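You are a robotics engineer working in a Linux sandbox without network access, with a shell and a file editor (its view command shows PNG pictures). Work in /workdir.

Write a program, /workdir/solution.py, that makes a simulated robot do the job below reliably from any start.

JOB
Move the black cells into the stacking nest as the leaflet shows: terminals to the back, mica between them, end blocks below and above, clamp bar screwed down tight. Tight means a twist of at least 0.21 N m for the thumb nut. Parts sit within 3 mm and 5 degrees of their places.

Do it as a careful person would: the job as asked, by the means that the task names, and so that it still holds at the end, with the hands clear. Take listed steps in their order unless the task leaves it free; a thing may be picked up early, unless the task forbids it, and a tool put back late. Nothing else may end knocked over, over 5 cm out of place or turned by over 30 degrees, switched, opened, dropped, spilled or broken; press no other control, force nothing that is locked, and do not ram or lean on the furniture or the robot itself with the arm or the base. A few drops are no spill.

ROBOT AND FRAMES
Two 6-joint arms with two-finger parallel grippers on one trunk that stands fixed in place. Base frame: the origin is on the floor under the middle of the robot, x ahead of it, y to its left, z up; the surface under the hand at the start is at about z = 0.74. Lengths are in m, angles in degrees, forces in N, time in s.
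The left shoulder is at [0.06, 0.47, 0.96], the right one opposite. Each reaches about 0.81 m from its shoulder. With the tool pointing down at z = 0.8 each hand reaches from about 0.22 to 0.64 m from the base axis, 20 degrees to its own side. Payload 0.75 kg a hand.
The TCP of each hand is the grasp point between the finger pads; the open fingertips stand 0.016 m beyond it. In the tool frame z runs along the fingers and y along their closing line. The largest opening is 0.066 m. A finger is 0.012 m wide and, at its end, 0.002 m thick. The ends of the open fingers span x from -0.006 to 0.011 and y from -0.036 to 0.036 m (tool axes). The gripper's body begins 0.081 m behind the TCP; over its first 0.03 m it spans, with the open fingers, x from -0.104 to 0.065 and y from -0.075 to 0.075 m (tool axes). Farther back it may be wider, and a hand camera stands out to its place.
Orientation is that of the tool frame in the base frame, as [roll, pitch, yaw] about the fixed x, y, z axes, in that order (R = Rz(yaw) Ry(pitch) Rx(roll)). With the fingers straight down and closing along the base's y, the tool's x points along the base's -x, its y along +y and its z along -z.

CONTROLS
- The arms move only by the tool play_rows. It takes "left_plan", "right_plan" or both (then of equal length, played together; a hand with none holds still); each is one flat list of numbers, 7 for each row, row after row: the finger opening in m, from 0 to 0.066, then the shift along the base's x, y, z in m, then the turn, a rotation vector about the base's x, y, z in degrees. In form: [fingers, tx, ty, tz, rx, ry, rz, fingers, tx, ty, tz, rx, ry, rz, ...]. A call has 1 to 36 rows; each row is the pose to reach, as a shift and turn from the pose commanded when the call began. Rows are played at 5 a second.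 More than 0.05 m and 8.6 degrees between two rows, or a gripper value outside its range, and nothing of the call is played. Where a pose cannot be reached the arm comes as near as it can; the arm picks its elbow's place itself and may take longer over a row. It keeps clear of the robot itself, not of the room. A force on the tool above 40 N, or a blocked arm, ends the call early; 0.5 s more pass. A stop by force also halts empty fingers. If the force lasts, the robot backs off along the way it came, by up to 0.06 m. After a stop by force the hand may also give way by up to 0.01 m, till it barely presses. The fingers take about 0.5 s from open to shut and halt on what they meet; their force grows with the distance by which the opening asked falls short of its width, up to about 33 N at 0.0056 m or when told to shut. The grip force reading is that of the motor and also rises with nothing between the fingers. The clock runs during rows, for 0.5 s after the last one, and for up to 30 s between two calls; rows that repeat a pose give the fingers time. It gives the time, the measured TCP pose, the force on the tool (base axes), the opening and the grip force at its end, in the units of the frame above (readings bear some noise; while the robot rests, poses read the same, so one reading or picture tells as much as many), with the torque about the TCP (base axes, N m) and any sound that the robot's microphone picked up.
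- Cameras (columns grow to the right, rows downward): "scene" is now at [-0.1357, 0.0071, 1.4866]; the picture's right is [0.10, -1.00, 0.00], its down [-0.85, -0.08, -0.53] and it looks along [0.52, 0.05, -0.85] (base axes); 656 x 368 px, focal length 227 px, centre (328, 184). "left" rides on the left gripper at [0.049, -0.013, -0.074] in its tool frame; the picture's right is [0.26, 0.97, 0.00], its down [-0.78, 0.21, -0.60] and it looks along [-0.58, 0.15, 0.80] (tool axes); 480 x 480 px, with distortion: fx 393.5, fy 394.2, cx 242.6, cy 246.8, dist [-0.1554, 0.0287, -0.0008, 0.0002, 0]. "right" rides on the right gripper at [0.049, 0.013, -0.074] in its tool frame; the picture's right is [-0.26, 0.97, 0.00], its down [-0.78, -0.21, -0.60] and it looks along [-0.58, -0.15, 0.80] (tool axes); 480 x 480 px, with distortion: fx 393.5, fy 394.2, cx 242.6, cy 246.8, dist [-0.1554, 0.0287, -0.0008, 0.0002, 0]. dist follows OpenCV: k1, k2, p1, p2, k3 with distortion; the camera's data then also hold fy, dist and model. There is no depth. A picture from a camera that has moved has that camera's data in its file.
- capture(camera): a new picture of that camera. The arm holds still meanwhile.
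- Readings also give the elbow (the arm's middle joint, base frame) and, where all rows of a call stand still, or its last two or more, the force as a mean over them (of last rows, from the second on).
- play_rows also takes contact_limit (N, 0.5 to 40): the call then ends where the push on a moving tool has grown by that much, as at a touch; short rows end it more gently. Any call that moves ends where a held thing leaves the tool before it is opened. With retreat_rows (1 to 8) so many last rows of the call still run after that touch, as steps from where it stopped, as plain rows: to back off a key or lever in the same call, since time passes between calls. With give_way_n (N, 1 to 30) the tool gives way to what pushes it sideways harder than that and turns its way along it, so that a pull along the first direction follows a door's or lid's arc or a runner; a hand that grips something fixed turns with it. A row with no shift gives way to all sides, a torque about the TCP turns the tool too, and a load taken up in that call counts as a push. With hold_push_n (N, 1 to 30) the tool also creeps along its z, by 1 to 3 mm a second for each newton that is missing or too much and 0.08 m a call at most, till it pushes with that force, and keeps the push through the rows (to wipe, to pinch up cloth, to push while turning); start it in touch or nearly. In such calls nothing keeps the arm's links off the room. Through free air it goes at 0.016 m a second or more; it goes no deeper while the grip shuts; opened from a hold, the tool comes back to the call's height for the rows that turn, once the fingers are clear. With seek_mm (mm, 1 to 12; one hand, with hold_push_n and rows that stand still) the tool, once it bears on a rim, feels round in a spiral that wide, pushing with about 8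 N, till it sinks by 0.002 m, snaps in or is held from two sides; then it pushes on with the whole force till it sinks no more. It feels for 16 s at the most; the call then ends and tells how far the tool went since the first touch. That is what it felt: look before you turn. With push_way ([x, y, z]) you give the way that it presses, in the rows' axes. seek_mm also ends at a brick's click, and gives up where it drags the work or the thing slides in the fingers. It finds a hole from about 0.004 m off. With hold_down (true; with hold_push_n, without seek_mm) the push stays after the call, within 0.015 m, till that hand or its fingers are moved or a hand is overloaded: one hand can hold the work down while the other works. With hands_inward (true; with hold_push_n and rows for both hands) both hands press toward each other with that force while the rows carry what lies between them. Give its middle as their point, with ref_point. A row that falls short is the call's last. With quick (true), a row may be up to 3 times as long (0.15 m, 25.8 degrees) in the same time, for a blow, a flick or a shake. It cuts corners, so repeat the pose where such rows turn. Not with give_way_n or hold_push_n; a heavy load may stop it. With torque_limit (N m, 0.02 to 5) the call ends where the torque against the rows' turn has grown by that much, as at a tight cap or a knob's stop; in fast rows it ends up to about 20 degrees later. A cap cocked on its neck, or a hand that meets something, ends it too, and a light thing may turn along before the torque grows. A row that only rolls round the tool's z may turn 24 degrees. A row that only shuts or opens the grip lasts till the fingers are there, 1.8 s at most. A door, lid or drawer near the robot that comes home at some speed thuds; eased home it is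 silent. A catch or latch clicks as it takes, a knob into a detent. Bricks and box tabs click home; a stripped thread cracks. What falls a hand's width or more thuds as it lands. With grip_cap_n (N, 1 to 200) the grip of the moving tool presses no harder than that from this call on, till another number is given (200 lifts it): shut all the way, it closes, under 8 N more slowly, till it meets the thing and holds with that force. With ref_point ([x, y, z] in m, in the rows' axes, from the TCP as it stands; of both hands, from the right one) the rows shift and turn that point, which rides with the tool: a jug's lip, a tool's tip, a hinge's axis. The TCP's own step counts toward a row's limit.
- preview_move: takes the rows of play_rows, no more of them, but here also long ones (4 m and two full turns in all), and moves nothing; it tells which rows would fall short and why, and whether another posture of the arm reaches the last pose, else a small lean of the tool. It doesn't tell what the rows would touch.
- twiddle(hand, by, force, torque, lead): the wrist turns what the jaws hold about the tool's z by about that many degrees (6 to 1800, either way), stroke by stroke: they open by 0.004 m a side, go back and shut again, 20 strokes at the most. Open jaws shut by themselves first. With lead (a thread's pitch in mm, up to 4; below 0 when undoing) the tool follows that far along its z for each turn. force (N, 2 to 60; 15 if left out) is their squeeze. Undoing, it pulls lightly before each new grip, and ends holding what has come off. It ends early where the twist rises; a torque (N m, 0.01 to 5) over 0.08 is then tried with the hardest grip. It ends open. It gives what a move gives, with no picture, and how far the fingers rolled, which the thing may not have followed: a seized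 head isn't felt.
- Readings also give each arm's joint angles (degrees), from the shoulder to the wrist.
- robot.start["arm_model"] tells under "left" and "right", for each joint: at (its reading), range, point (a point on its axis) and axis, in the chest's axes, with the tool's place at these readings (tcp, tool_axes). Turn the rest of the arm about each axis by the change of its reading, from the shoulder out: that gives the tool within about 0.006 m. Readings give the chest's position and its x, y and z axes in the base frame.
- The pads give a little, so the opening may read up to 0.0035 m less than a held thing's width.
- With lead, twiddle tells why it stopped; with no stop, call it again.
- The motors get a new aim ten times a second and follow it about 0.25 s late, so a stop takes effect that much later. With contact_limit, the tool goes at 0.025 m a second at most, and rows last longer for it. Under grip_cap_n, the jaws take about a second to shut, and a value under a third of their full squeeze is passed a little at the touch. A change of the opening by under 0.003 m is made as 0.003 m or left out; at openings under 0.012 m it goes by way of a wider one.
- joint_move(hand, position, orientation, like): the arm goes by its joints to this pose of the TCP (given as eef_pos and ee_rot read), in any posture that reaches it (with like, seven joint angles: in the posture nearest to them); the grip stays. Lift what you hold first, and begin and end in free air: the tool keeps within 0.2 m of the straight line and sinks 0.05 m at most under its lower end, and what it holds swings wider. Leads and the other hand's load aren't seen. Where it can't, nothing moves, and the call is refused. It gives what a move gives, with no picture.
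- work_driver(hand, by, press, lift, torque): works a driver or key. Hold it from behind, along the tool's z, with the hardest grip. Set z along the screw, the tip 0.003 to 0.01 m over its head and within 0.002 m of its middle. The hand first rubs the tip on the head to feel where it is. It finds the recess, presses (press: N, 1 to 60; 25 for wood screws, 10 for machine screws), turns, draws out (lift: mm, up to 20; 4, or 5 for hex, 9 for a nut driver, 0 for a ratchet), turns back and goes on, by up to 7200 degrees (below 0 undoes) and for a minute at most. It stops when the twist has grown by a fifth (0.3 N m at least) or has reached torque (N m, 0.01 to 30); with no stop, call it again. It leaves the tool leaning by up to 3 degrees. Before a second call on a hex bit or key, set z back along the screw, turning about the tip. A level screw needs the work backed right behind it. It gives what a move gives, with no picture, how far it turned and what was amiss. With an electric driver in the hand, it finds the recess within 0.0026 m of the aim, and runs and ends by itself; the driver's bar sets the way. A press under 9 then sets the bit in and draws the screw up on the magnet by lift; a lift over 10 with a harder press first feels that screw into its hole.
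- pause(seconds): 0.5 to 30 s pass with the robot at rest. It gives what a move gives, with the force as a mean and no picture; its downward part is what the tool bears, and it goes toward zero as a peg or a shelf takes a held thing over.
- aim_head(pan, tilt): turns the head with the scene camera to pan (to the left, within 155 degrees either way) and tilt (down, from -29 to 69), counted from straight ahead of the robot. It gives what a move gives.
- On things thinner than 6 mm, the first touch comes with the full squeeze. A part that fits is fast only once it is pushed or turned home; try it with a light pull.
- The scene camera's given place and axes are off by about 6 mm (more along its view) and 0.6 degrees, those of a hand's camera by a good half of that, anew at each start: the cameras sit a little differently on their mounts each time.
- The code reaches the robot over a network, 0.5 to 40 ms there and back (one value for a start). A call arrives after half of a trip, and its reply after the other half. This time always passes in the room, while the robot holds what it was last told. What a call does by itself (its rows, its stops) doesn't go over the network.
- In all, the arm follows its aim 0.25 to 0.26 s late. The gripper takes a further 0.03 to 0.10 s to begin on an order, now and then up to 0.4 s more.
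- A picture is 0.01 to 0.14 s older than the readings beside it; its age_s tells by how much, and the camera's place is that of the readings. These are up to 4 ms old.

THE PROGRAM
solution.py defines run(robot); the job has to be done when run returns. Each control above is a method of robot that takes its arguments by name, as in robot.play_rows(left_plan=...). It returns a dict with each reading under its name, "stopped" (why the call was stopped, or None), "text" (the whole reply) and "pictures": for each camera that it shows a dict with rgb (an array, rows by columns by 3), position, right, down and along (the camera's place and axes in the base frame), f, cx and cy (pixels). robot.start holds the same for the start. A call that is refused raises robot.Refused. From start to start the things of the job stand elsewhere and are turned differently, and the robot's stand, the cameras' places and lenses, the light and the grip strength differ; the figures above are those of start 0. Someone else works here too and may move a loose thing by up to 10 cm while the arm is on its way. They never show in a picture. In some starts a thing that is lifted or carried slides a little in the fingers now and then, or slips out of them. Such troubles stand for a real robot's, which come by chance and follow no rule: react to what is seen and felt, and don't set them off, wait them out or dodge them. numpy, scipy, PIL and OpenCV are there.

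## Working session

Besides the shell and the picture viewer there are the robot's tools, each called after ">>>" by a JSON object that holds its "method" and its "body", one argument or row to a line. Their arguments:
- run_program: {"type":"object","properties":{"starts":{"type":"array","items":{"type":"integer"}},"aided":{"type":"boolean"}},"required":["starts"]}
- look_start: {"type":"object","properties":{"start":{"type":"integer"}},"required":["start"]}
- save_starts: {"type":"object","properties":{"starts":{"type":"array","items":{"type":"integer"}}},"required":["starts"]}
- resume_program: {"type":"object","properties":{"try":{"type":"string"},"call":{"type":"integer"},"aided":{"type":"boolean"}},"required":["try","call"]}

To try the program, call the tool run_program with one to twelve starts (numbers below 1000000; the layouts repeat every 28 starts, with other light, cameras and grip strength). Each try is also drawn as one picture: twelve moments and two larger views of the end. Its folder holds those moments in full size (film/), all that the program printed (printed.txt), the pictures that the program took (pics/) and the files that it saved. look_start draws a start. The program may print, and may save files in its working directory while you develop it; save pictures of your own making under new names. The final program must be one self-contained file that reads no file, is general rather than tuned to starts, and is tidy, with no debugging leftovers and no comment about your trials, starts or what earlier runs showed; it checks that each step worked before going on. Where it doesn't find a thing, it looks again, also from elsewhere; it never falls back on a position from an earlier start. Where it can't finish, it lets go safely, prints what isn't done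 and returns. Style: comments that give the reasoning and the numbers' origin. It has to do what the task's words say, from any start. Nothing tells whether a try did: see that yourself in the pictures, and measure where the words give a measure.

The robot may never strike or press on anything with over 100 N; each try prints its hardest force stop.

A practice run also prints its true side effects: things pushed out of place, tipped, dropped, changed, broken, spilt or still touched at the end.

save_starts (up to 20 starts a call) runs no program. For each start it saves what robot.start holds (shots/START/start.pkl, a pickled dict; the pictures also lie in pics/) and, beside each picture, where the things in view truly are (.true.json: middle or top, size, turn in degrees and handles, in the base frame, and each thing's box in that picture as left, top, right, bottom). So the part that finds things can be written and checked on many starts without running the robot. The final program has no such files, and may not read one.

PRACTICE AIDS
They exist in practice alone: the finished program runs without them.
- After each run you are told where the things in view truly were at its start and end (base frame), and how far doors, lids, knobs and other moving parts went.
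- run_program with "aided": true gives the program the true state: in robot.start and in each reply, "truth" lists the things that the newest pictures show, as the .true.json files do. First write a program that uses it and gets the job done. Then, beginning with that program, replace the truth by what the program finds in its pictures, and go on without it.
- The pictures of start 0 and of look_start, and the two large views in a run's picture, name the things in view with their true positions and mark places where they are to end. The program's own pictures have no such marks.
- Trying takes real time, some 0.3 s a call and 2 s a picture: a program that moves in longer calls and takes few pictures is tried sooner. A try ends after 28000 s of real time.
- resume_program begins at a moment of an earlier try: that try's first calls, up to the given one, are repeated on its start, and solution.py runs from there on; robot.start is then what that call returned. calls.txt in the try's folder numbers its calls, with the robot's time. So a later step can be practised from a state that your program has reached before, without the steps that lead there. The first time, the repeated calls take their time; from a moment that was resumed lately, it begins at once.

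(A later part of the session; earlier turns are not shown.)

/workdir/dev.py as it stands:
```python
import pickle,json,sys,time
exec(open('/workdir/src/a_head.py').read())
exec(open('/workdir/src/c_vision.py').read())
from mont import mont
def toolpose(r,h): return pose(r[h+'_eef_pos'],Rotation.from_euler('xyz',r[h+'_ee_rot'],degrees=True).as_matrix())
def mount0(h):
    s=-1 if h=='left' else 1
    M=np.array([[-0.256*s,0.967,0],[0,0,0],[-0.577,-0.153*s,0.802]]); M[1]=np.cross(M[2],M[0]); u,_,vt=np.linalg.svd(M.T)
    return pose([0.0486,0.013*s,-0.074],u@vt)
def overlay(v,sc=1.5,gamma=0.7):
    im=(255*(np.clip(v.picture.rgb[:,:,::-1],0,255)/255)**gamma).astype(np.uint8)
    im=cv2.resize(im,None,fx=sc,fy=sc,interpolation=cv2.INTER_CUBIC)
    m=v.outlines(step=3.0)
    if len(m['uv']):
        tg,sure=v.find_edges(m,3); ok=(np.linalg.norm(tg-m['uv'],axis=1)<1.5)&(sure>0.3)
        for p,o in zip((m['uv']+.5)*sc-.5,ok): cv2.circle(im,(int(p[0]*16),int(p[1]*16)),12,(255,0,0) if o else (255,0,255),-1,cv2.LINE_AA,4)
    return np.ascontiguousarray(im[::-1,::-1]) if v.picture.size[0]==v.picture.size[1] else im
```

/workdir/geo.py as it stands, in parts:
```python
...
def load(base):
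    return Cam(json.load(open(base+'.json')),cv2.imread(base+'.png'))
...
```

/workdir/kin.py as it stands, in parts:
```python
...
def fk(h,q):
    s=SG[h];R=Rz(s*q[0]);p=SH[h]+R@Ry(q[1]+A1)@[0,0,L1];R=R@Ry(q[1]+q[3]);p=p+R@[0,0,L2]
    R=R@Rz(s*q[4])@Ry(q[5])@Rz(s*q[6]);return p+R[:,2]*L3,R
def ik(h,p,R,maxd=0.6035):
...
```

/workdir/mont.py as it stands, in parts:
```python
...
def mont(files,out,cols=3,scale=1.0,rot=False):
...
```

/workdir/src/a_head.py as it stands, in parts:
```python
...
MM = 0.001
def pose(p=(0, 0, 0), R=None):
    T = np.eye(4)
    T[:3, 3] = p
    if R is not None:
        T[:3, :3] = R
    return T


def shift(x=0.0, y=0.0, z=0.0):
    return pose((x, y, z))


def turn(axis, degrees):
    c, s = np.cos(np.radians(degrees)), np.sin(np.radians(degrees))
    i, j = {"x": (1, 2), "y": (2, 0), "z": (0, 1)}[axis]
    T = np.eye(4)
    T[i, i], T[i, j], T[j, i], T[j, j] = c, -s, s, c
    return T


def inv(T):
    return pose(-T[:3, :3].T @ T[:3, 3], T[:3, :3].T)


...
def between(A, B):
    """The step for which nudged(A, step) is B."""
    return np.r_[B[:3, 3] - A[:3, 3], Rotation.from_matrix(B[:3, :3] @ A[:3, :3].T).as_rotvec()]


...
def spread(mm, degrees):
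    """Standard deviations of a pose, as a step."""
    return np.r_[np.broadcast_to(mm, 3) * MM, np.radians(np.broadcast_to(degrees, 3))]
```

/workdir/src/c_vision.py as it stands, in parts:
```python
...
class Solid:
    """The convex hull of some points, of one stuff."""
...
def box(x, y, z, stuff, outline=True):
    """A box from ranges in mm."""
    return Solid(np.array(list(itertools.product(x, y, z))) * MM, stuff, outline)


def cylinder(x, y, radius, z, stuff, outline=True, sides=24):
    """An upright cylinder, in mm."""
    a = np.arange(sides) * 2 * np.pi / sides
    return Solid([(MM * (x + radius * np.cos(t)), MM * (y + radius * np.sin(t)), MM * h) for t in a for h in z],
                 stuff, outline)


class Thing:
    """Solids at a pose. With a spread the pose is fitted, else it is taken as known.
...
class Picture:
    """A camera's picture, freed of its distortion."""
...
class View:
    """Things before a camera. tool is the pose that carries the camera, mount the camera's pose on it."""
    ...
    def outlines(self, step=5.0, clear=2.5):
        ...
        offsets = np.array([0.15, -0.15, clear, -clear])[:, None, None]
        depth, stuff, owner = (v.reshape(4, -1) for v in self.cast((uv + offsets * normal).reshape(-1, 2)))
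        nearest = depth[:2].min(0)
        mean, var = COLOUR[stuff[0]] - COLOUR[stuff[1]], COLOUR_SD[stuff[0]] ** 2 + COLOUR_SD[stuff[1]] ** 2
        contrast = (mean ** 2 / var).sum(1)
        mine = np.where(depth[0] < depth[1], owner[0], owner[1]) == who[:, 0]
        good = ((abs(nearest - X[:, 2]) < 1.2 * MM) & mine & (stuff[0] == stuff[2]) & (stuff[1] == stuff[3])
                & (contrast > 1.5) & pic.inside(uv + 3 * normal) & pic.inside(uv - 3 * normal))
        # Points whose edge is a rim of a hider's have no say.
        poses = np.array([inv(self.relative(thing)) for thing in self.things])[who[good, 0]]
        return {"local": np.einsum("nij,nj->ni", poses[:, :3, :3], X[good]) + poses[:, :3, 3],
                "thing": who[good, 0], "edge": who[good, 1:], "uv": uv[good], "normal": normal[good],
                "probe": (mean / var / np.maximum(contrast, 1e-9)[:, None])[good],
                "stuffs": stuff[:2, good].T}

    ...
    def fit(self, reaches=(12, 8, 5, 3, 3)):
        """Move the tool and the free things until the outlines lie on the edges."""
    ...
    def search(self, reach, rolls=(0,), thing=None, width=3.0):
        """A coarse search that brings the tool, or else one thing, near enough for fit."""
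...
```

```bash
cd /workdir; cat > an3.py <<'E'
from kin import *
import pickle
np.set_printoptions(linewidth=200,suppress=True,precision=2)
rec=pickle.load(open('runs/006_start0/rec.pkl','rb'))
for e in rec[:60]+rec[135:]:
    r=e['r'];q=np.array(r['left_joint angles'])
    p,R=fk('left',e['q'])
    t=e['tag'].split()
    print(f"{e['tag']:10s}",r['t'],np.delete(q-e['q'],2),(np.array(r['left_eef_pos'])-p)*1000,Rot.from_matrix(Rot.from_euler('xyz',r['left_ee_rot'],degrees=True).as_matrix()@R.T).as_rotvec(degrees=True),r['left_elbow'])
E
python3 an3.py
```

```text
0 big      4.4 [ 0.06  0.69  0.22 -0.3   0.31  0.27] [-1.59  1.44 -9.2 ] [1.03 0.79 0.03] [0.2391, 0.3029, 1.1429]
0 back 0   5.2 [ 0.11  0.89 -0.08 -0.3   0.51  0.27] [-1.58  1.01 -9.  ] [ 1.02  0.79 -0.02] [0.2398, 0.303, 1.143]
0 back 1   5.9 [ 0.16  0.89 -0.08 -0.3   0.51  0.27] [-2.57  0.47 -9.2 ] [ 1.02  0.79 -0.07] [0.2398, 0.303, 1.143]
0 back 2   6.7 [ 0.01  0.89 -0.08 -0.3   0.51 -0.03] [-1.35  1.33 -9.  ] [ 1.02  0.7  -0.18] [0.241, 0.304, 1.143]
0 back 3   7.4 [ 0.16  0.89 -0.08 -0.3   0.51  0.17] [-2.63  0.39 -9.1 ] [ 1.02  0.89 -0.21] [0.241, 0.304, 1.143]
0 back 4   8.1 [ 0.21  0.89 -0.08 -0.3   0.51  0.17] [-2.7   0.34 -9.4 ] [ 1.02  0.89 -0.26] [0.2409, 0.305, 1.1429]
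0 back 5   8.9 [ 0.26  0.89 -0.08 -0.3   0.51  0.17] [-3.08 -0.31 -9.4 ] [ 1.02  0.89 -0.31] [0.2409, 0.305, 1.1429]
0 back 6   9.7 [ 0.21  0.89 -0.08 -0.3   0.51  0.07] [-2.35  0.54 -9.4 ] [ 1.01  0.89 -0.26] [0.242, 0.306, 1.143]
0 back 7   10.4 [ 0.16  0.89 -0.08 -0.3   0.51  0.07] [-1.92  0.78 -9.6 ] [ 1.11  0.9  -0.21] [0.243, 0.306, 1.1431]
0 back 8   11.1 [ 0.21  0.99 -0.08 -0.3   0.61  0.07] [-2.58  0.12 -9.7 ] [ 1.11  0.9  -0.26] [0.2428, 0.306, 1.142]
0 back 9   12.0 [ 0.16  0.89 -0.08 -0.3   0.61  0.07] [-2.44  0.76 -9.7 ] [ 1.11  0.9  -0.21] [0.2439, 0.307, 1.1421]
0 back 10  12.7 [ 0.31  0.99 -0.18 -0.4   0.51  0.17] [-2.6 -0.4 -9.5] [ 1.1   0.81 -0.32] [0.2439, 0.307, 1.1421]
0 back 11  13.4 [ 0.26  0.99 -0.18 -0.4   0.41  0.17] [-2.16  0.43 -9.9 ] [ 1.1   0.73 -0.23] [0.244, 0.3079, 1.142]
0 fwd 0    14.2 [ 0.01  0.99 -0.08 -0.4   0.41  0.17] [ -0.9   1.6 -10. ] [ 1.1   0.72 -0.08] [0.244, 0.3079, 1.142]
0 fwd 1    14.9 [-0.04  0.99 -0.08 -0.4   0.41  0.17] [  0.36   2.56 -10.1 ] [1.1  0.72 0.17] [0.244, 0.3079, 1.142]
0 fwd 2    15.7 [-0.19  0.99 -0.08 -0.4   0.61  0.17] [  0.82   4.02 -10.1 ] [1.21 0.9  0.14] [0.244, 0.3079, 1.142]
0 fwd 3    16.4 [-0.24  0.99 -0.28 -0.4   0.71  0.17] [ 1.18  3.58 -8.9 ] [1.11 0.81 0.13] [0.2442, 0.3072, 1.1421]
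0 fwd 4    17.2 [-0.09  0.99 -0.28 -0.4   0.71  0.17] [ 0.75  2.54 -9.2 ] [1.11 0.81 0.08] [0.2431, 0.3061, 1.1421]
0 fwd 5    17.9 [-0.14  0.99 -0.38 -0.4   0.71  0.27] [ 0.82  2.99 -9.1 ] [1.11 0.8  0.23] [0.2431, 0.3061, 1.1421]
0 fwd 6    18.7 [-0.09  1.09 -0.38 -0.4   0.71  0.37] [ 0.6   2.64 -9.8 ] [1.21 0.89 0.24] [0.2429, 0.305, 1.142]
0 fwd 7    19.4 [-0.14  1.09 -0.38 -0.4   0.71  0.27] [ 0.27  2.09 -9.8 ] [1.22 0.89 0.19] [0.2418, 0.305, 1.1421]
0 fwd 8    20.1 [-0.19  1.09 -0.48 -0.4   0.71  0.27] [ 0.65  2.73 -9.8 ] [1.22 0.88 0.24] [0.2419, 0.3038, 1.1419]
0 fwd 9    20.9 [-0.14  1.19 -0.48 -0.4   0.71  0.37] [  0.83   2.47 -10.  ] [1.22 0.88 0.29] [0.241, 0.3041, 1.1421]
0 fwd 10   21.6 [-0.29  1.19  0.72 -0.3  -0.29 -0.23] [  1.42   3.61 -16.8 ] [1.33 0.97 0.1 ] [0.2411, 0.3039, 1.1408]
0 fwd 11   22.4 [-0.14  1.19  0.82 -0.3  -0.39 -0.23] [  0.01   2.74 -17.  ] [1.23 0.87 0.09] [0.2411, 0.3029, 1.141]
home       23.1 [ 0.06  1.19  1.22 -0.3  -0.69 -0.23] [ -1.5   1.9 -18.8] [ 1.3   1.01 -0.05] [0.2461, 0.3088, 1.142]
rest       24.9 [-0.04  1.09  1.22 -0.3  -0.69 -0.23] [ -1.2   2.2 -18.7] [1.3  1.01 0.05] [0.2461, 0.3088, 1.142]
1 big      25.6 [-0.04  2.49  0.62 -0.3  -0.09  0.07] [ -0.52   1.56 -29.87] [2.11 2.15 0.11] [0.2441, 0.3101, 1.144]
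1 back 0   26.4 [-0.04  2.24  0.62 -0.3  -0.49  0.07] [  0.14   0.9  -26.31] [1.71 1.67 0.28] [0.2441, 0.3101, 1.1449]
1 back 1   27.1 [-0.04  1.99  0.72 -0.4  -0.39  0.07] [ -0.3    1.63 -25.24] [1.81 1.65 0.24] [0.2441, 0.3101, 1.1449]
1 back 2   27.8 [ 0.06  1.84  0.52 -0.5  -0.09  0.27] [ -0.43   1.96 -22.58] [1.81 1.54 0.24] [0.2441, 0.3101, 1.1449]
1 back 3   28.6 [ 0.06  1.69  0.92 -0.5  -0.49  0.27] [ -0.37   2.08 -22.91] [1.71 1.43 0.34] [0.2441, 0.3101, 1.1449]
1 back 4   29.4 [-0.04  1.54  1.02 -0.   -0.49 -0.23] [ -1.49   1.11 -21.35] [ 1.32  1.49 -0.05] [0.2441, 0.3111, 1.1449]
1 back 5   30.1 [-0.04  1.29  0.92 -0.1  -0.19 -0.23] [ -1.72   1.83 -19.38] [ 1.42  1.38 -0.15] [0.2441, 0.3111, 1.1449]
1 back 6   30.9 [-0.04  1.14  0.62 -0.1  -0.19 -0.23] [ -1.34   1.55 -16.12] [ 1.12  1.08 -0.17] [0.2441, 0.3111, 1.1449]
1 back 7   31.8 [-0.04  0.99  0.62 -0.1  -0.09 -0.23] [ -1.46   1.76 -14.45] [ 1.13  0.97 -0.17] [0.244, 0.3109, 1.1459]
1 back 8   32.5 [-0.04  0.84  0.52 -0.2   0.11 -0.23] [ -1.37   1.97 -12.28] [ 1.13  0.85 -0.17] [0.2441, 0.311, 1.145]
1 back 9   33.2 [-0.04  0.69  0.62 -0.2  -0.19 -0.23] [ -0.98   1.69 -11.22] [ 0.93  0.65 -0.12] [0.2441, 0.311, 1.145]
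1 back 10  34.0 [-0.04  0.64  0.52 -0.2   0.01 -0.23] [-1.09  1.69 -9.05] [ 0.83  0.54 -0.12] [0.2441, 0.311, 1.145]
1 back 11  34.7 [-0.04  0.49  0.52 -0.2  -0.09 -0.23] [-0.6   1.4  -7.59] [ 0.63  0.42 -0.13] [0.2441, 0.311, 1.145]
1 fwd 0    35.5 [-0.04  0.64  0.52 -0.2  -0.19 -0.23] [-0.59  1.39 -9.25] [ 0.73  0.54 -0.12] [0.2441, 0.311, 1.145]
1 fwd 1    36.2 [-0.04  0.79  0.42 -0.2   0.11 -0.23] [ -1.08   1.69 -10.52] [ 0.93  0.74 -0.17] [0.2441, 0.311, 1.145]
1 fwd 2    37.0 [-0.04  0.94  0.42 -0.2   0.21 -0.23] [ -1.37   1.97 -12.28] [ 1.13  0.94 -0.21] [0.2441, 0.311, 1.145]
1 fwd 3    37.7 [-0.04  1.09 -0.08 -0.2   0.61 -0.03] [ -1.16   1.76 -11.15] [ 1.13  1.06 -0.21] [0.2441, 0.311, 1.145]
1 fwd 4    38.4 [-0.04  1.24 -0.08 -0.2   0.41 -0.23] [ -0.54   1.05 -12.52] [ 1.12  0.99 -0.32] [0.2441, 0.311, 1.145]
1 fwd 5    39.2 [-0.04  1.39 -0.08 -0.2   0.41 -0.23] [ -0.52   1.03 -14.08] [ 1.22  1.1  -0.32] [0.2441, 0.311, 1.145]
1 fwd 6    40.0 [-0.04  1.54 -0.08 -0.2   0.41 -0.23] [ -0.49   1.01 -15.65] [ 1.22  1.21 -0.32] [0.2441, 0.311, 1.145]
1 fwd 7    40.7 [-0.04  1.69 -0.18 -0.2   0.41  0.07] [ -0.47   0.88 -16.81] [ 1.32  1.42 -0.07] [0.2441, 0.311, 1.145]
1 fwd 8    41.4 [-0.04  1.84 -0.18 -0.3   0.31  0.07] [  0.07   0.76 -18.38] [1.42 1.35 0.02] [0.2441, 0.311, 1.145]
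1 fwd 9    42.3 [-0.04  1.99 -0.18 -0.3   0.51  0.07] [ -0.4    1.13 -19.54] [ 1.61  1.56 -0.02] [0.2441, 0.311, 1.145]
1 fwd 10   43.0 [-0.04  2.14 -0.18 -0.3   0.31  0.07] [  0.04   0.8  -21.41] [1.61 1.49 0.06] [0.2441, 0.311, 1.145]
1 fwd 11   43.8 [-0.04  2.19 -0.08 -0.3   0.21  0.07] [  0.18   0.96 -23.27] [1.81 1.69 0.02] [0.2441, 0.311, 1.145]
home       44.5 [-0.04  0.79 -0.08 -0.3   0.41  0.07] [-0.6  1.5 -7.8] [ 0.9   0.64 -0.09] [0.2449, 0.31, 1.143]
rest       46.3 [-0.04  0.79 -0.08 -0.3   0.41  0.07] [-0.6  1.5 -8. ] [ 0.9   0.73 -0.03] [0.2449, 0.31, 1.143]
3 big      47.0 [-0.04  0.79  0.82 -0.3   0.21  0.07] [ -2.24   2.92 -13.41] [1.31 1.24 0.03] [0.2449, 0.31, 1.143]
3 back 0   47.8 [-0.04  0.79  0.67 -0.3   0.01 -0.03] [ -1.2    1.92 -12.27] [ 1.11  0.85 -0.04] [0.2449, 0.31, 1.143]
3 back 1   48.5 [-0.04  0.79  0.52 -0.3   0.21 -0.03] [ -1.45   2.32 -11.72] [ 1.11  0.92 -0.13] [0.2449, 0.31, 1.143]
3 back 2   49.3 [-0.04  0.79  0.37 -0.3   0.21 -0.13] [ -1.01   2.01 -10.68] [ 1.02  0.81 -0.13] [0.2449, 0.31, 1.143]
3 back 3   50.0 [-0.04  0.79  0.32 -0.3   0.01 -0.03] [ -0.46   1.41 -10.94] [ 0.92  0.69 -0.03] [0.2449, 0.3092, 1.1431]
3 back 4   50.7 [-0.04  0.79  0.27 -0.2  -0.09 -0.03] [ -0.1    1.01 -10.19] [ 0.82  0.58 -0.03] [0.2449, 0.3092, 1.1431]
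6 big      110.8 [-0.04  1.19 -0.08 -0.3   0.41 -0.13] [ -0.2   1.9 -11.8] [ 1.11  0.91 -0.17] [0.2461, 0.309, 1.1412]
6 back 0   111.6 [-0.04  1.19 -0.08 -0.3   0.41  0.27] [ -0.2   1.9 -11.9] [1.12 1.07 0.19] [0.2461, 0.309, 1.1412]
6 back 1   112.3 [-0.04  1.19 -0.08 -0.3   0.41  0.47] [ -0.2   1.9 -11.9] [1.14 1.06 0.34] [0.2461, 0.309, 1.1412]
6 back 2   113.2 [-0.04  1.19 -0.08 -0.3   0.41  0.27] [ -0.4   1.9 -12.1] [1.16 1.03 0.18] [0.2461, 0.309, 1.1412]
6 back 3   113.9 [-0.04  1.19  0.02 -0.1   0.41  0.17] [ -1.1   1.7 -12.8] [1.07 1.19 0.05] [0.2461, 0.309, 1.1412]
6 back 4   114.6 [-0.04  1.19  0.02 -0.1   0.41  0.57] [ -1.1   1.7 -12.7] [1.08 1.35 0.41] [0.2461, 0.309, 1.1412]
6 back 5   115.4 [-0.04  1.19  0.02 -0.4   0.41  0.37] [ -0.6   2.1 -13. ] [1.21 1.15 0.24] [0.2461, 0.309, 1.1412]
6 back 6   116.1 [-0.04  1.19  0.02 -0.1   0.41  0.17] [ -1.1   1.5 -12.7] [1.02 1.21 0.05] [0.2461, 0.309, 1.1412]
6 back 7   116.9 [-0.04  1.19  0.02 -0.3   0.21  0.27] [ -0.2   1.6 -13.2] [1.15 1.01 0.18] [0.2461, 0.309, 1.1412]
6 back 8   117.6 [-0.04  1.19  0.42 -0.2  -0.09  0.07] [ -0.6   1.7 -15. ] [1.16 1.08 0.08] [0.2461, 0.309, 1.1412]
6 back 9   118.3 [-0.04  1.19 -0.08 -0.2   0.61  0.37] [ -1.1   1.9 -12.2] [1.16 1.34 0.2 ] [0.2461, 0.309, 1.1412]
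6 back 10  119.1 [-0.04  1.19  0.62 -0.2  -0.19  0.07] [ -0.6   1.8 -16. ] [1.18 1.13 0.13] [0.2461, 0.309, 1.1412]
6 back 11  119.8 [-0.04  1.19  0.62 -0.1  -0.29  0.07] [ -0.8   1.6 -15.9] [1.09 1.2  0.14] [0.2461, 0.309, 1.1412]
6 fwd 0    120.7 [-0.04  1.19  0.42 -0.2   0.21 -0.23] [ -1.3   2.  -14.9] [ 1.28  1.13 -0.17] [0.2461, 0.309, 1.1412]
6 fwd 1    121.4 [-0.04  1.19  0.72 -0.2  -0.29 -0.43] [ -0.7   2.  -16.8] [ 1.18  0.97 -0.33] [0.2461, 0.309, 1.1412]
6 fwd 2    122.2 [-0.04  1.19  0.72 -0.1  -0.09 -0.53] [ -1.5   1.9 -16.5] [ 1.16  1.17 -0.36] [0.2461, 0.309, 1.1412]
6 fwd 3    122.9 [-0.04  1.19  0.72 -0.1  -0.09 -0.63] [ -1.5   1.9 -16.4] [ 1.15  1.1  -0.47] [0.2461, 0.309, 1.1412]
6 fwd 4    123.6 [-0.04  1.19  0.72 -0.1  -0.09 -0.63] [ -1.4   1.9 -16.3] [ 1.14  1.03 -0.47] [0.2461, 0.309, 1.1412]
6 fwd 5    124.6 [-0.04  1.19  0.72 -0.4  -0.19  0.17] [ -0.6   2.7 -16.6] [1.41 1.07 0.28] [0.2461, 0.309, 1.1412]
6 fwd 6    125.3 [-0.04  1.19  0.72 -0.4  -0.19 -0.23] [ -0.7   2.5 -16.5] [ 1.41  0.91 -0.08] [0.2461, 0.309, 1.1412]
6 fwd 7    126.1 [-0.04  1.19  0.42 -0.2   0.11 -0.23] [ -1.2   2.1 -14.8] [ 1.28  1.11 -0.21] [0.2459, 0.309, 1.142]
6 fwd 8    126.8 [-0.04  1.19  0.42 -0.2   0.21 -0.63] [ -1.2   2.  -14.7] [ 1.18  0.93 -0.57] [0.2459, 0.309, 1.142]
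6 fwd 9    127.6 [-0.04  1.19  0.42 -0.1   0.01 -0.23] [ -1.1   1.5 -14.6] [ 1.05  1.04 -0.16] [0.246, 0.3092, 1.141]
6 fwd 10   128.3 [-0.04  1.19  0.42 -0.1   0.01 -0.63] [ -1.2   1.6 -14.7] [ 1.04  0.88 -0.53] [0.246, 0.3089, 1.142]
6 fwd 11   129.0 [-0.04  1.09  0.42 -0.1   0.31 -0.03] [ -1.6   2.  -14.3] [ 1.18  1.28 -0.04] [0.246, 0.3089, 1.142]
home       129.8 [-0.04  1.19  0.32 -0.1   0.21  0.57] [ -1.3   1.8 -13.8] [1.09 1.38 0.48] [0.246, 0.3089, 1.142]
rest       131.6 [-0.04  1.19  0.32 -0.1   0.21  0.57] [ -1.3   1.8 -13.8] [1.19 1.38 0.48] [0.246, 0.3089, 1.142]
```

```bash
cd /workdir; cat > src/b_shapes.py <<'E'


# ---------------------------------------------------------------------------
# Shapes, in mm, as measured in close pictures. The bench frame has its origin
# on the bench under the nest's middle, x to the back and y to the left. A part
# has its origin in its middle, x across it (a cell's terminals at +x), y along.
# ---------------------------------------------------------------------------
BENCH_Z = 0.74
NEST_FLOOR = 22 * MM
GUIDE_TOP = 151 * MM
STUD_Y, STUD_TOP = 97 * MM, 171 * MM
RAILS = (-160, -260, -335, -435)
POCKETS = [(x, y) for y in (207, 380) for x in (-97, -7, 83)]
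SIZE = {kind: np.array(size) * MM for kind, size in {
    "block": (52, 148, 12), "cell": (52, 148, 14), "mica": (52, 148, 3), "bar": (24, 220, 12),
    "nut": (30, 30, 18)}.items()}
STACK = ["block"] + ["cell", "mica"] * 5 + ["cell", "block"]


def fixture_solids():
    """Nest, feed plate with its pockets, and rails."""
    solids = [box((-69, 69), (-121, 123), (0, 8.6), "grey"), box((-152, 129), (123, 462), (0, 8.6), "grey"),
              box((-55, 55), (-117, 117), (8.6, 22.2), "metal")]
    for sx, sy in itertools.product((-1, 1), repeat=2):
        # A corner guide: two liners that leave 54 x 150 mm and flare at the top, a post and its gusset.
        side = [(x, y, z) for y in (63.4, 79.5) for x, z in ((27, 22), (32.2, 22), (32.2, 150.7), (30, 150.7), (27, 144))]
        end = [(x, y, z) for x in (16.4, 26.5) for y, z in ((74.7, 22), (79.8, 22), (79.8, 150.7), (77.6, 150.7), (74.7, 144))]
        post = list(itertools.product((32.2, 38.3), (63.5, 79.2), (22, 147.2)))
        gusset = [(x, y, z) for y in (69, 74) for x, z in ((38.3, 22), (53.8, 22), (38.3, 85))]
        solids += [Solid(np.array(points) * (sx, sy, 1) * MM, stuff)
                   for points, stuff in ((side, "black"), (end, "black"), (post, "orange"), (gusset, "orange"))]
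    for y in (-96.9, 96.9):
        solids += [cylinder(0, y, 8.5, (22, 144.3), "metal"), cylinder(0, y, 3.7, (144.3, 171), "metal")]
    for (x, y), s in itertools.product(POCKETS, (-1, 1)):
        solids += [box((x - 21.8, x + 21.2), (y + s * 52.8, y + s * 79.5), (8.6, 16), "orange"),
                   box((x - 21.8, x + 21.2), (y + s * 75.9, y + s * 79.5), (16, 20), "orange")]
    return solids + [box((-169.5, 144.5), (y - 4.5, y + 4.5), (0, 10), "metal") for y in RAILS]


FIXTURE = fixture_solids()
BENCH = [box((-200, 180), (-480, 480), (-30, 0), "green", False)]
SOLIDS = {
    "cell": [box((-26, 26), (-74, 74), (-7, 7), "black"), box((-18.4, 8.3), (-35.3, 35.3), (6, 7.1), "white"),
             box((17, 27), (30, 54), (-7, 7.1), "red"), box((17, 27), (-54, -30), (-7, 7.1), "white"),
             box((-26.2, -25), (-72, 72), (-5.5, 5.5), "grey")],
    "mica": [box((-26, 26), (-74, 74), (-1.5, 1.5), "tan")],
    "block": [box((-26, 26), (-74, 74), (-6, 6), "metal")],
    "bar": [box((-12, 12), (-110, 110), (-6, 6), "orange")]
           + [cylinder(0, y, 4.6, (5, 6.05), "black", sides=12) for y in (-96.9, 96.9)],
    "nut": [cylinder(0, 0, 15, (-9, 9), "black")],
}


def finger_solids(opening):
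    """The fingers in the tool's frame. They taper to their ends; farther up they only hide the view."""
    half, solids = opening / 2 / MM, []
    for s in (-1, 1):
        end = [(x, y, 15.7) for x in (-1, 9) for y in (0, 1.5)]
        middle = [(-14.9, 3.6, -25), (-14.9, 19, -25), (17, 5, -25), (17, 19.6, -25)]
        solids += [Solid([(x * MM, s * (half + y) * MM, z * MM) for x, y, z in end + middle], "finger"),
                   box((-30, 30), (s * (half - 2), s * (half + 30)), (-62, -20), "unknown", False)]
    return solids
E
python3 - <<'E'
import re
s=open('/workdir/src/c_vision.py').read()
s=s.replace("        # Points whose edge is a rim of a hider's have no say.\n","")
open('/workdir/src/b_vision.py','w').write(s)
E
rm src/c_vision.py; mv src/b_shapes.py src/c_shapes.py
sed -i "s#exec(open('/workdir/src/c_vision.py').read())#exec(open('/workdir/src/b_vision.py').read());exec(open('/workdir/src/c_shapes.py').read())#" dev.py
cat gripfit.py
cat > an4.py <<'E'
from dev import *
import kin
np.set_printoptions(linewidth=200,suppress=True,precision=2)
L=pickle.load(open('runs/006_start0/log.pkl','rb'))
TT=json.load(open('shots/0/pics/000_scene.true.json'))['things']
KIND={'black cell':'cell','mica strip':'mica','end block':'block','clamp bar':'bar','thumb nut':'nut'}
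def partpose(t):
    T=pose(t['centre'])@turn('z',t['yaw']+90)
    if t['name']=='black cell': T=T@shift(x=-0.002)
    if t['name']=='mica strip': T[2,3]=0.7515
    return T
m=mount0('left');V=[]
for i,l in enumerate(L):
    pic=Picture(l['pic'])
    fing=Thing(finger_solids(l['r']['left_opening']),np.eye(4),spread(3,0.2) if i==0 else None,True)
    th=[Thing(BENCH+FIXTURE,shift(0.48,0.05,0.74)),fing]+[Thing(SOLIDS[KIND[t['name']]],partpose(t),spread([.4,.4,.1],[.05,.05,.4])) for t in TT]
    rd=toolpose(l['r'],'left')
    v=View(pic,th,rd,m,spread(8,4))
    v.search(60,(-6,-3,0,3,6),width=5);v.search(15,(-1.5,0,1.5))
    if i==0:
        v.search(33,thing=fing); v.fit((16,12,8,6,4,3)); print(between(np.eye(4),fing.T)/spread(1,1),fing.seen,fing.matched,fing.fit_sd/spread(1,1))
        m=inv(fing.T)@m; continue
    v.fit((16,12,8,6,4,3)); V.append(v)
    q=kin.ik('left',v.tool[:3,3],v.tool[:3,:3],0.61)
    print(f"{l['tag']:10s}",between(rd,v.tool)/spread(1,1),np.delete(q-np.array(l['r']['left_joint angles']),2),v.on_edge.mean().round(2),v.fit_sd/spread(1,1))
mont([overlay(V[i],1.2) for i in(0,16)],'tmp/a.png',2)
E
python3 an4.py
```

```text
import geofit2
from geofit2 import *
G=dict(fx0=0.,fx1=10.,ft=1.5,fbz=-40.,fbx0=-25.,fbx1=27.,fbt=20.,fin=0.,kz=-62,kx=19,kt=20,rx0=-19,rx1=19,ry=75,rz0=-88,rz1=-64,
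 dx=-82.,dz=-111.,dy=23,dw=22,dh=13,cx=56,cz=-80,cy0=-23,cy1=-3,cw=7,mx0=-30,mx1=14,my=15,mz=-122)
def grip(p,op=0.066):
    g=type('o',(),p);S=[]
    for s in(-1,1):
        h=op*500
        S.append(Solid(np.array([(x,s*(h+y),16) for x in(g.fx0,g.fx1) for y in(0,g.ft)]+[(x,s*(h+y),z) for x in(g.fbx0,g.fbx1) for y in(g.fin,g.fbt) for z in (g.fbz,g.fbz-8)])*MM,'finger'))
        S.append(box((-g.kx,g.kx),(s*h,s*(h+g.kt)),(g.rz1,g.fbz-8),'finger'))
    S.append(box((g.rx0,g.rx1),(-g.ry,g.ry),(g.rz0,g.rz1),'finger'))
    def tb(c,half,ang,y):
        return Solid(apply(shift(c[0]*MM,0,c[1]*MM)@turn('y',ang),np.array(list(itertools.product((-half[0],half[0]),y,(-half[1],half[1]))))*MM),'finger')
    S.append(tb((g.dx,g.dz),(g.dw,g.dh),25,(-g.dy,g.dy)))
    S.append(tb((g.cx,g.cz),(g.cw,g.cw),-36,(g.cy0,g.cy1)))
    S.append(box((g.mx0,g.mx1),(-g.my,g.my),(g.mz,g.rz0),'finger'))
    return S
def build(p,V):
    for v in V: v.things[1].solids=grip(p)
geofit2.build=build
L=pickle.load(open('runs/005_start13/log.pkl','rb'));V=[]
for i in(17,19,21,23):
    l=L[i];pic=Picture(l['pic']);m=mount0('right')
    th=[Thing([box((-2000,3000),(1500,1600),(-1000,3000),'white')],np.eye(4)),Thing([],toolpose(l['r'],'left'),spread(4,4)),Thing(fingers(P0,0.066),np.eye(4),None,True)]
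    for s in th[2].solids: s.outline=False; s.stuff=0
    V.append(View(pic,th,pic.T@inv(m),m,spread(4,4)))
build(G,V)
for v in V:
    v.search(50,(-6,-3,0,3,6),width=4);v.fit((12,8,6))
    v.things[1].sd=None
G=jointfit(V,G,[k for k in G if k not in('ry','fx0','fx1','ft')],[8,6,5,4,3,3],skip=(2,),prior=4)
mont([overlay(v,3)[300:1150,400:1250] for v in V],'tmp/a.png',2)
[ 1.2   0.4  -4.96 -0.09 -0.01  0.17] 55 52 [0.13 0.09 0.25 0.18 0.2  0.14]
0 big      [ 1.35  3.14 -2.55  1.74  0.48 -0.53] [-0.05  1.26 -2.24 -1.01  2.57  0.24] 0.85 [0.14 0.19 0.25 0.05 0.05 0.06]
0 back 5   [ 0.25  2.04 -2.63  1.77  0.44 -0.63] [ 0.11  1.28 -2.3  -1.01  2.57  0.32] 0.86 [0.13 0.2  0.25 0.05 0.04 0.06]
0 back 11  [ 0.13  1.52 -2.38  1.71  0.49 -0.68] [ 0.08  1.21 -2.22 -1.05  2.57  0.29] 0.86 [0.13 0.2  0.26 0.05 0.05 0.06]
0 fwd 5    [ 0.27  1.73 -2.59  1.74  0.51 -0.67] [ 0.07  1.32 -2.34 -1.02  2.57  0.35] 0.84 [0.13 0.2  0.25 0.05 0.04 0.06]
0 fwd 11   [ 0.7   2.46 -2.76  1.71  0.49 -0.7 ] [ 0.04  1.13 -2.03 -0.94  2.39  0.21] 0.84 [0.13 0.17 0.22 0.04 0.05 0.06]
1 big      [-0.15  1.99 -3.61  1.89  0.64 -0.63] [ 0.15  1.41 -2.37 -1.03  2.65  0.42] 0.87 [0.13 0.21 0.26 0.05 0.04 0.06]
1 back 5   [ 0.26  1.79 -2.79  1.66  0.49 -0.67] [ 0.14  1.3  -2.21 -1.03  2.44  0.28] 0.87 [0.13 0.21 0.25 0.05 0.05 0.06]
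1 back 11  [ 0.08  1.9  -2.87  1.73  0.47 -0.66] [ 0.14  1.18 -2.19 -1.03  2.41  0.32] 0.86 [0.13 0.21 0.28 0.05 0.05 0.06]
1 fwd 5    [ 0.09  1.77 -2.66  1.69  0.45 -0.59] [ 0.15  1.28 -2.35 -1.04  2.55  0.41] 0.85 [0.13 0.22 0.29 0.05 0.05 0.06]
1 fwd 11   [ 0.    1.94 -2.75  1.69  0.49 -0.63] [ 0.14  1.27 -2.18 -1.03  2.55  0.36] 0.86 [0.13 0.22 0.3  0.05 0.05 0.06]
3 big      [ 0.07  1.87 -2.67  1.85  0.54 -0.65] [ 0.15  1.31 -2.46 -1.05  2.76  0.41] 0.87 [0.12 0.21 0.26 0.05 0.05 0.06]
3 back 5   [ 0.19  1.84 -3.11  1.74  0.52 -0.69] [ 0.13  1.24 -2.16 -1.04  2.4   0.36] 0.86 [0.12 0.21 0.28 0.05 0.05 0.06]
3 back 11  [ 0.01  1.92 -2.27  1.78  0.5  -0.59] [ 0.15  1.22 -2.36 -1.07  2.62  0.48] 0.85 [0.13 0.21 0.26 0.05 0.05 0.06]
3 fwd 5    [ 0.3   1.79 -2.56  1.71  0.52 -0.65] [ 0.14  1.27 -2.36 -1.02  2.59  0.41] 0.86 [0.12 0.21 0.28 0.05 0.05 0.06]
3 fwd 11   [ 0.4   1.76 -2.69  1.79  0.46 -0.62] [ 0.15  1.31 -2.51 -1.1   2.7   0.43] 0.85 [0.13 0.22 0.28 0.05 0.05 0.06]
4 big      [ 0.28  1.97 -2.91  1.77  0.4  -0.84] [ 0.13  1.32 -2.54 -1.17  2.74  0.48] 0.86 [0.12 0.19 0.24 0.05 0.05 0.06]
4 back 5   [-0.1   1.35 -2.52  1.59  0.56 -0.79] [ 0.12  1.28 -2.3  -0.89  2.45  0.35] 0.86 [0.13 0.2  0.26 0.05 0.05 0.06]
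4 back 11  [ 0.09  1.74 -2.56  1.79  0.47 -0.64] [ 0.14  1.31 -2.51 -1.1   2.74  0.46] 0.86 [0.12 0.2  0.25 0.05 0.04 0.06]
4 fwd 5    [-0.07  1.98 -2.64  1.7   0.54 -0.72] [ 0.11  1.25 -2.22 -1.04  2.52  0.34] 0.85 [0.13 0.2  0.24 0.05 0.04 0.06]
4 fwd 11   [ 0.05  1.91 -2.92  1.67  0.52 -0.89] [ 0.1   1.25 -2.26 -0.99  2.52  0.41] 0.86 [0.12 0.19 0.24 0.05 0.04 0.06]
5 big      [ 0.6   1.95 -2.38  1.68  0.39 -0.67] [ 0.13  1.25 -2.17 -1.06  2.38  0.34] 0.85 [0.14 0.22 0.26 0.05 0.04 0.06]
5 back 5   [ 0.37  1.98 -2.34  1.71  0.46 -0.66] [ 0.12  1.27 -2.27 -1.06  2.53  0.34] 0.85 [0.13 0.22 0.26 0.05 0.04 0.05]
5 back 11  [-0.01  2.03 -2.98  1.68  0.5  -0.64] [ 0.13  1.25 -2.13 -1.06  2.46  0.38] 0.88 [0.12 0.2  0.25 0.05 0.04 0.05]
5 fwd 5    [ 0.23  2.03 -2.58  1.72  0.47 -0.64] [ 0.11  1.21 -2.25 -1.04  2.49  0.39] 0.86 [0.13 0.21 0.26 0.05 0.04 0.05]
5 fwd 11   [ 0.41  1.99 -2.23  1.78  0.44 -0.61] [ 0.11  1.24 -2.35 -1.03  2.61  0.35] 0.84 [0.14 0.23 0.26 0.05 0.04 0.06]
6 big      [ 0.07  1.67 -2.43  1.77  0.45 -0.61] [ 0.12  1.25 -2.41 -1.09  2.61  0.47] 0.85 [0.13 0.21 0.26 0.05 0.04 0.06]
6 back 5   [ 0.33  1.93 -2.62  1.81  0.49 -0.5 ] [ 0.12  1.25 -2.28 -1.05  2.51  0.5 ] 0.87 [0.13 0.2  0.25 0.05 0.04 0.05]
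6 back 11  [ 0.13  1.71 -2.65  1.74  0.44 -0.61] [ 0.13  1.28 -2.31 -1.09  2.59  0.38] 0.87 [0.12 0.2  0.26 0.05 0.04 0.06]
6 fwd 5    [ 0.16  1.84 -2.73  1.7   0.5  -0.69] [ 0.12  1.19 -2.19 -1.07  2.46  0.33] 0.86 [0.12 0.2  0.27 0.05 0.04 0.06]
6 fwd 11   [ 0.15  2.09 -2.68  1.77  0.52 -0.65] [ 0.1   1.29 -2.28 -1.06  2.5   0.39] 0.85 [0.13 0.21 0.26 0.05 0.04 0.06]
```

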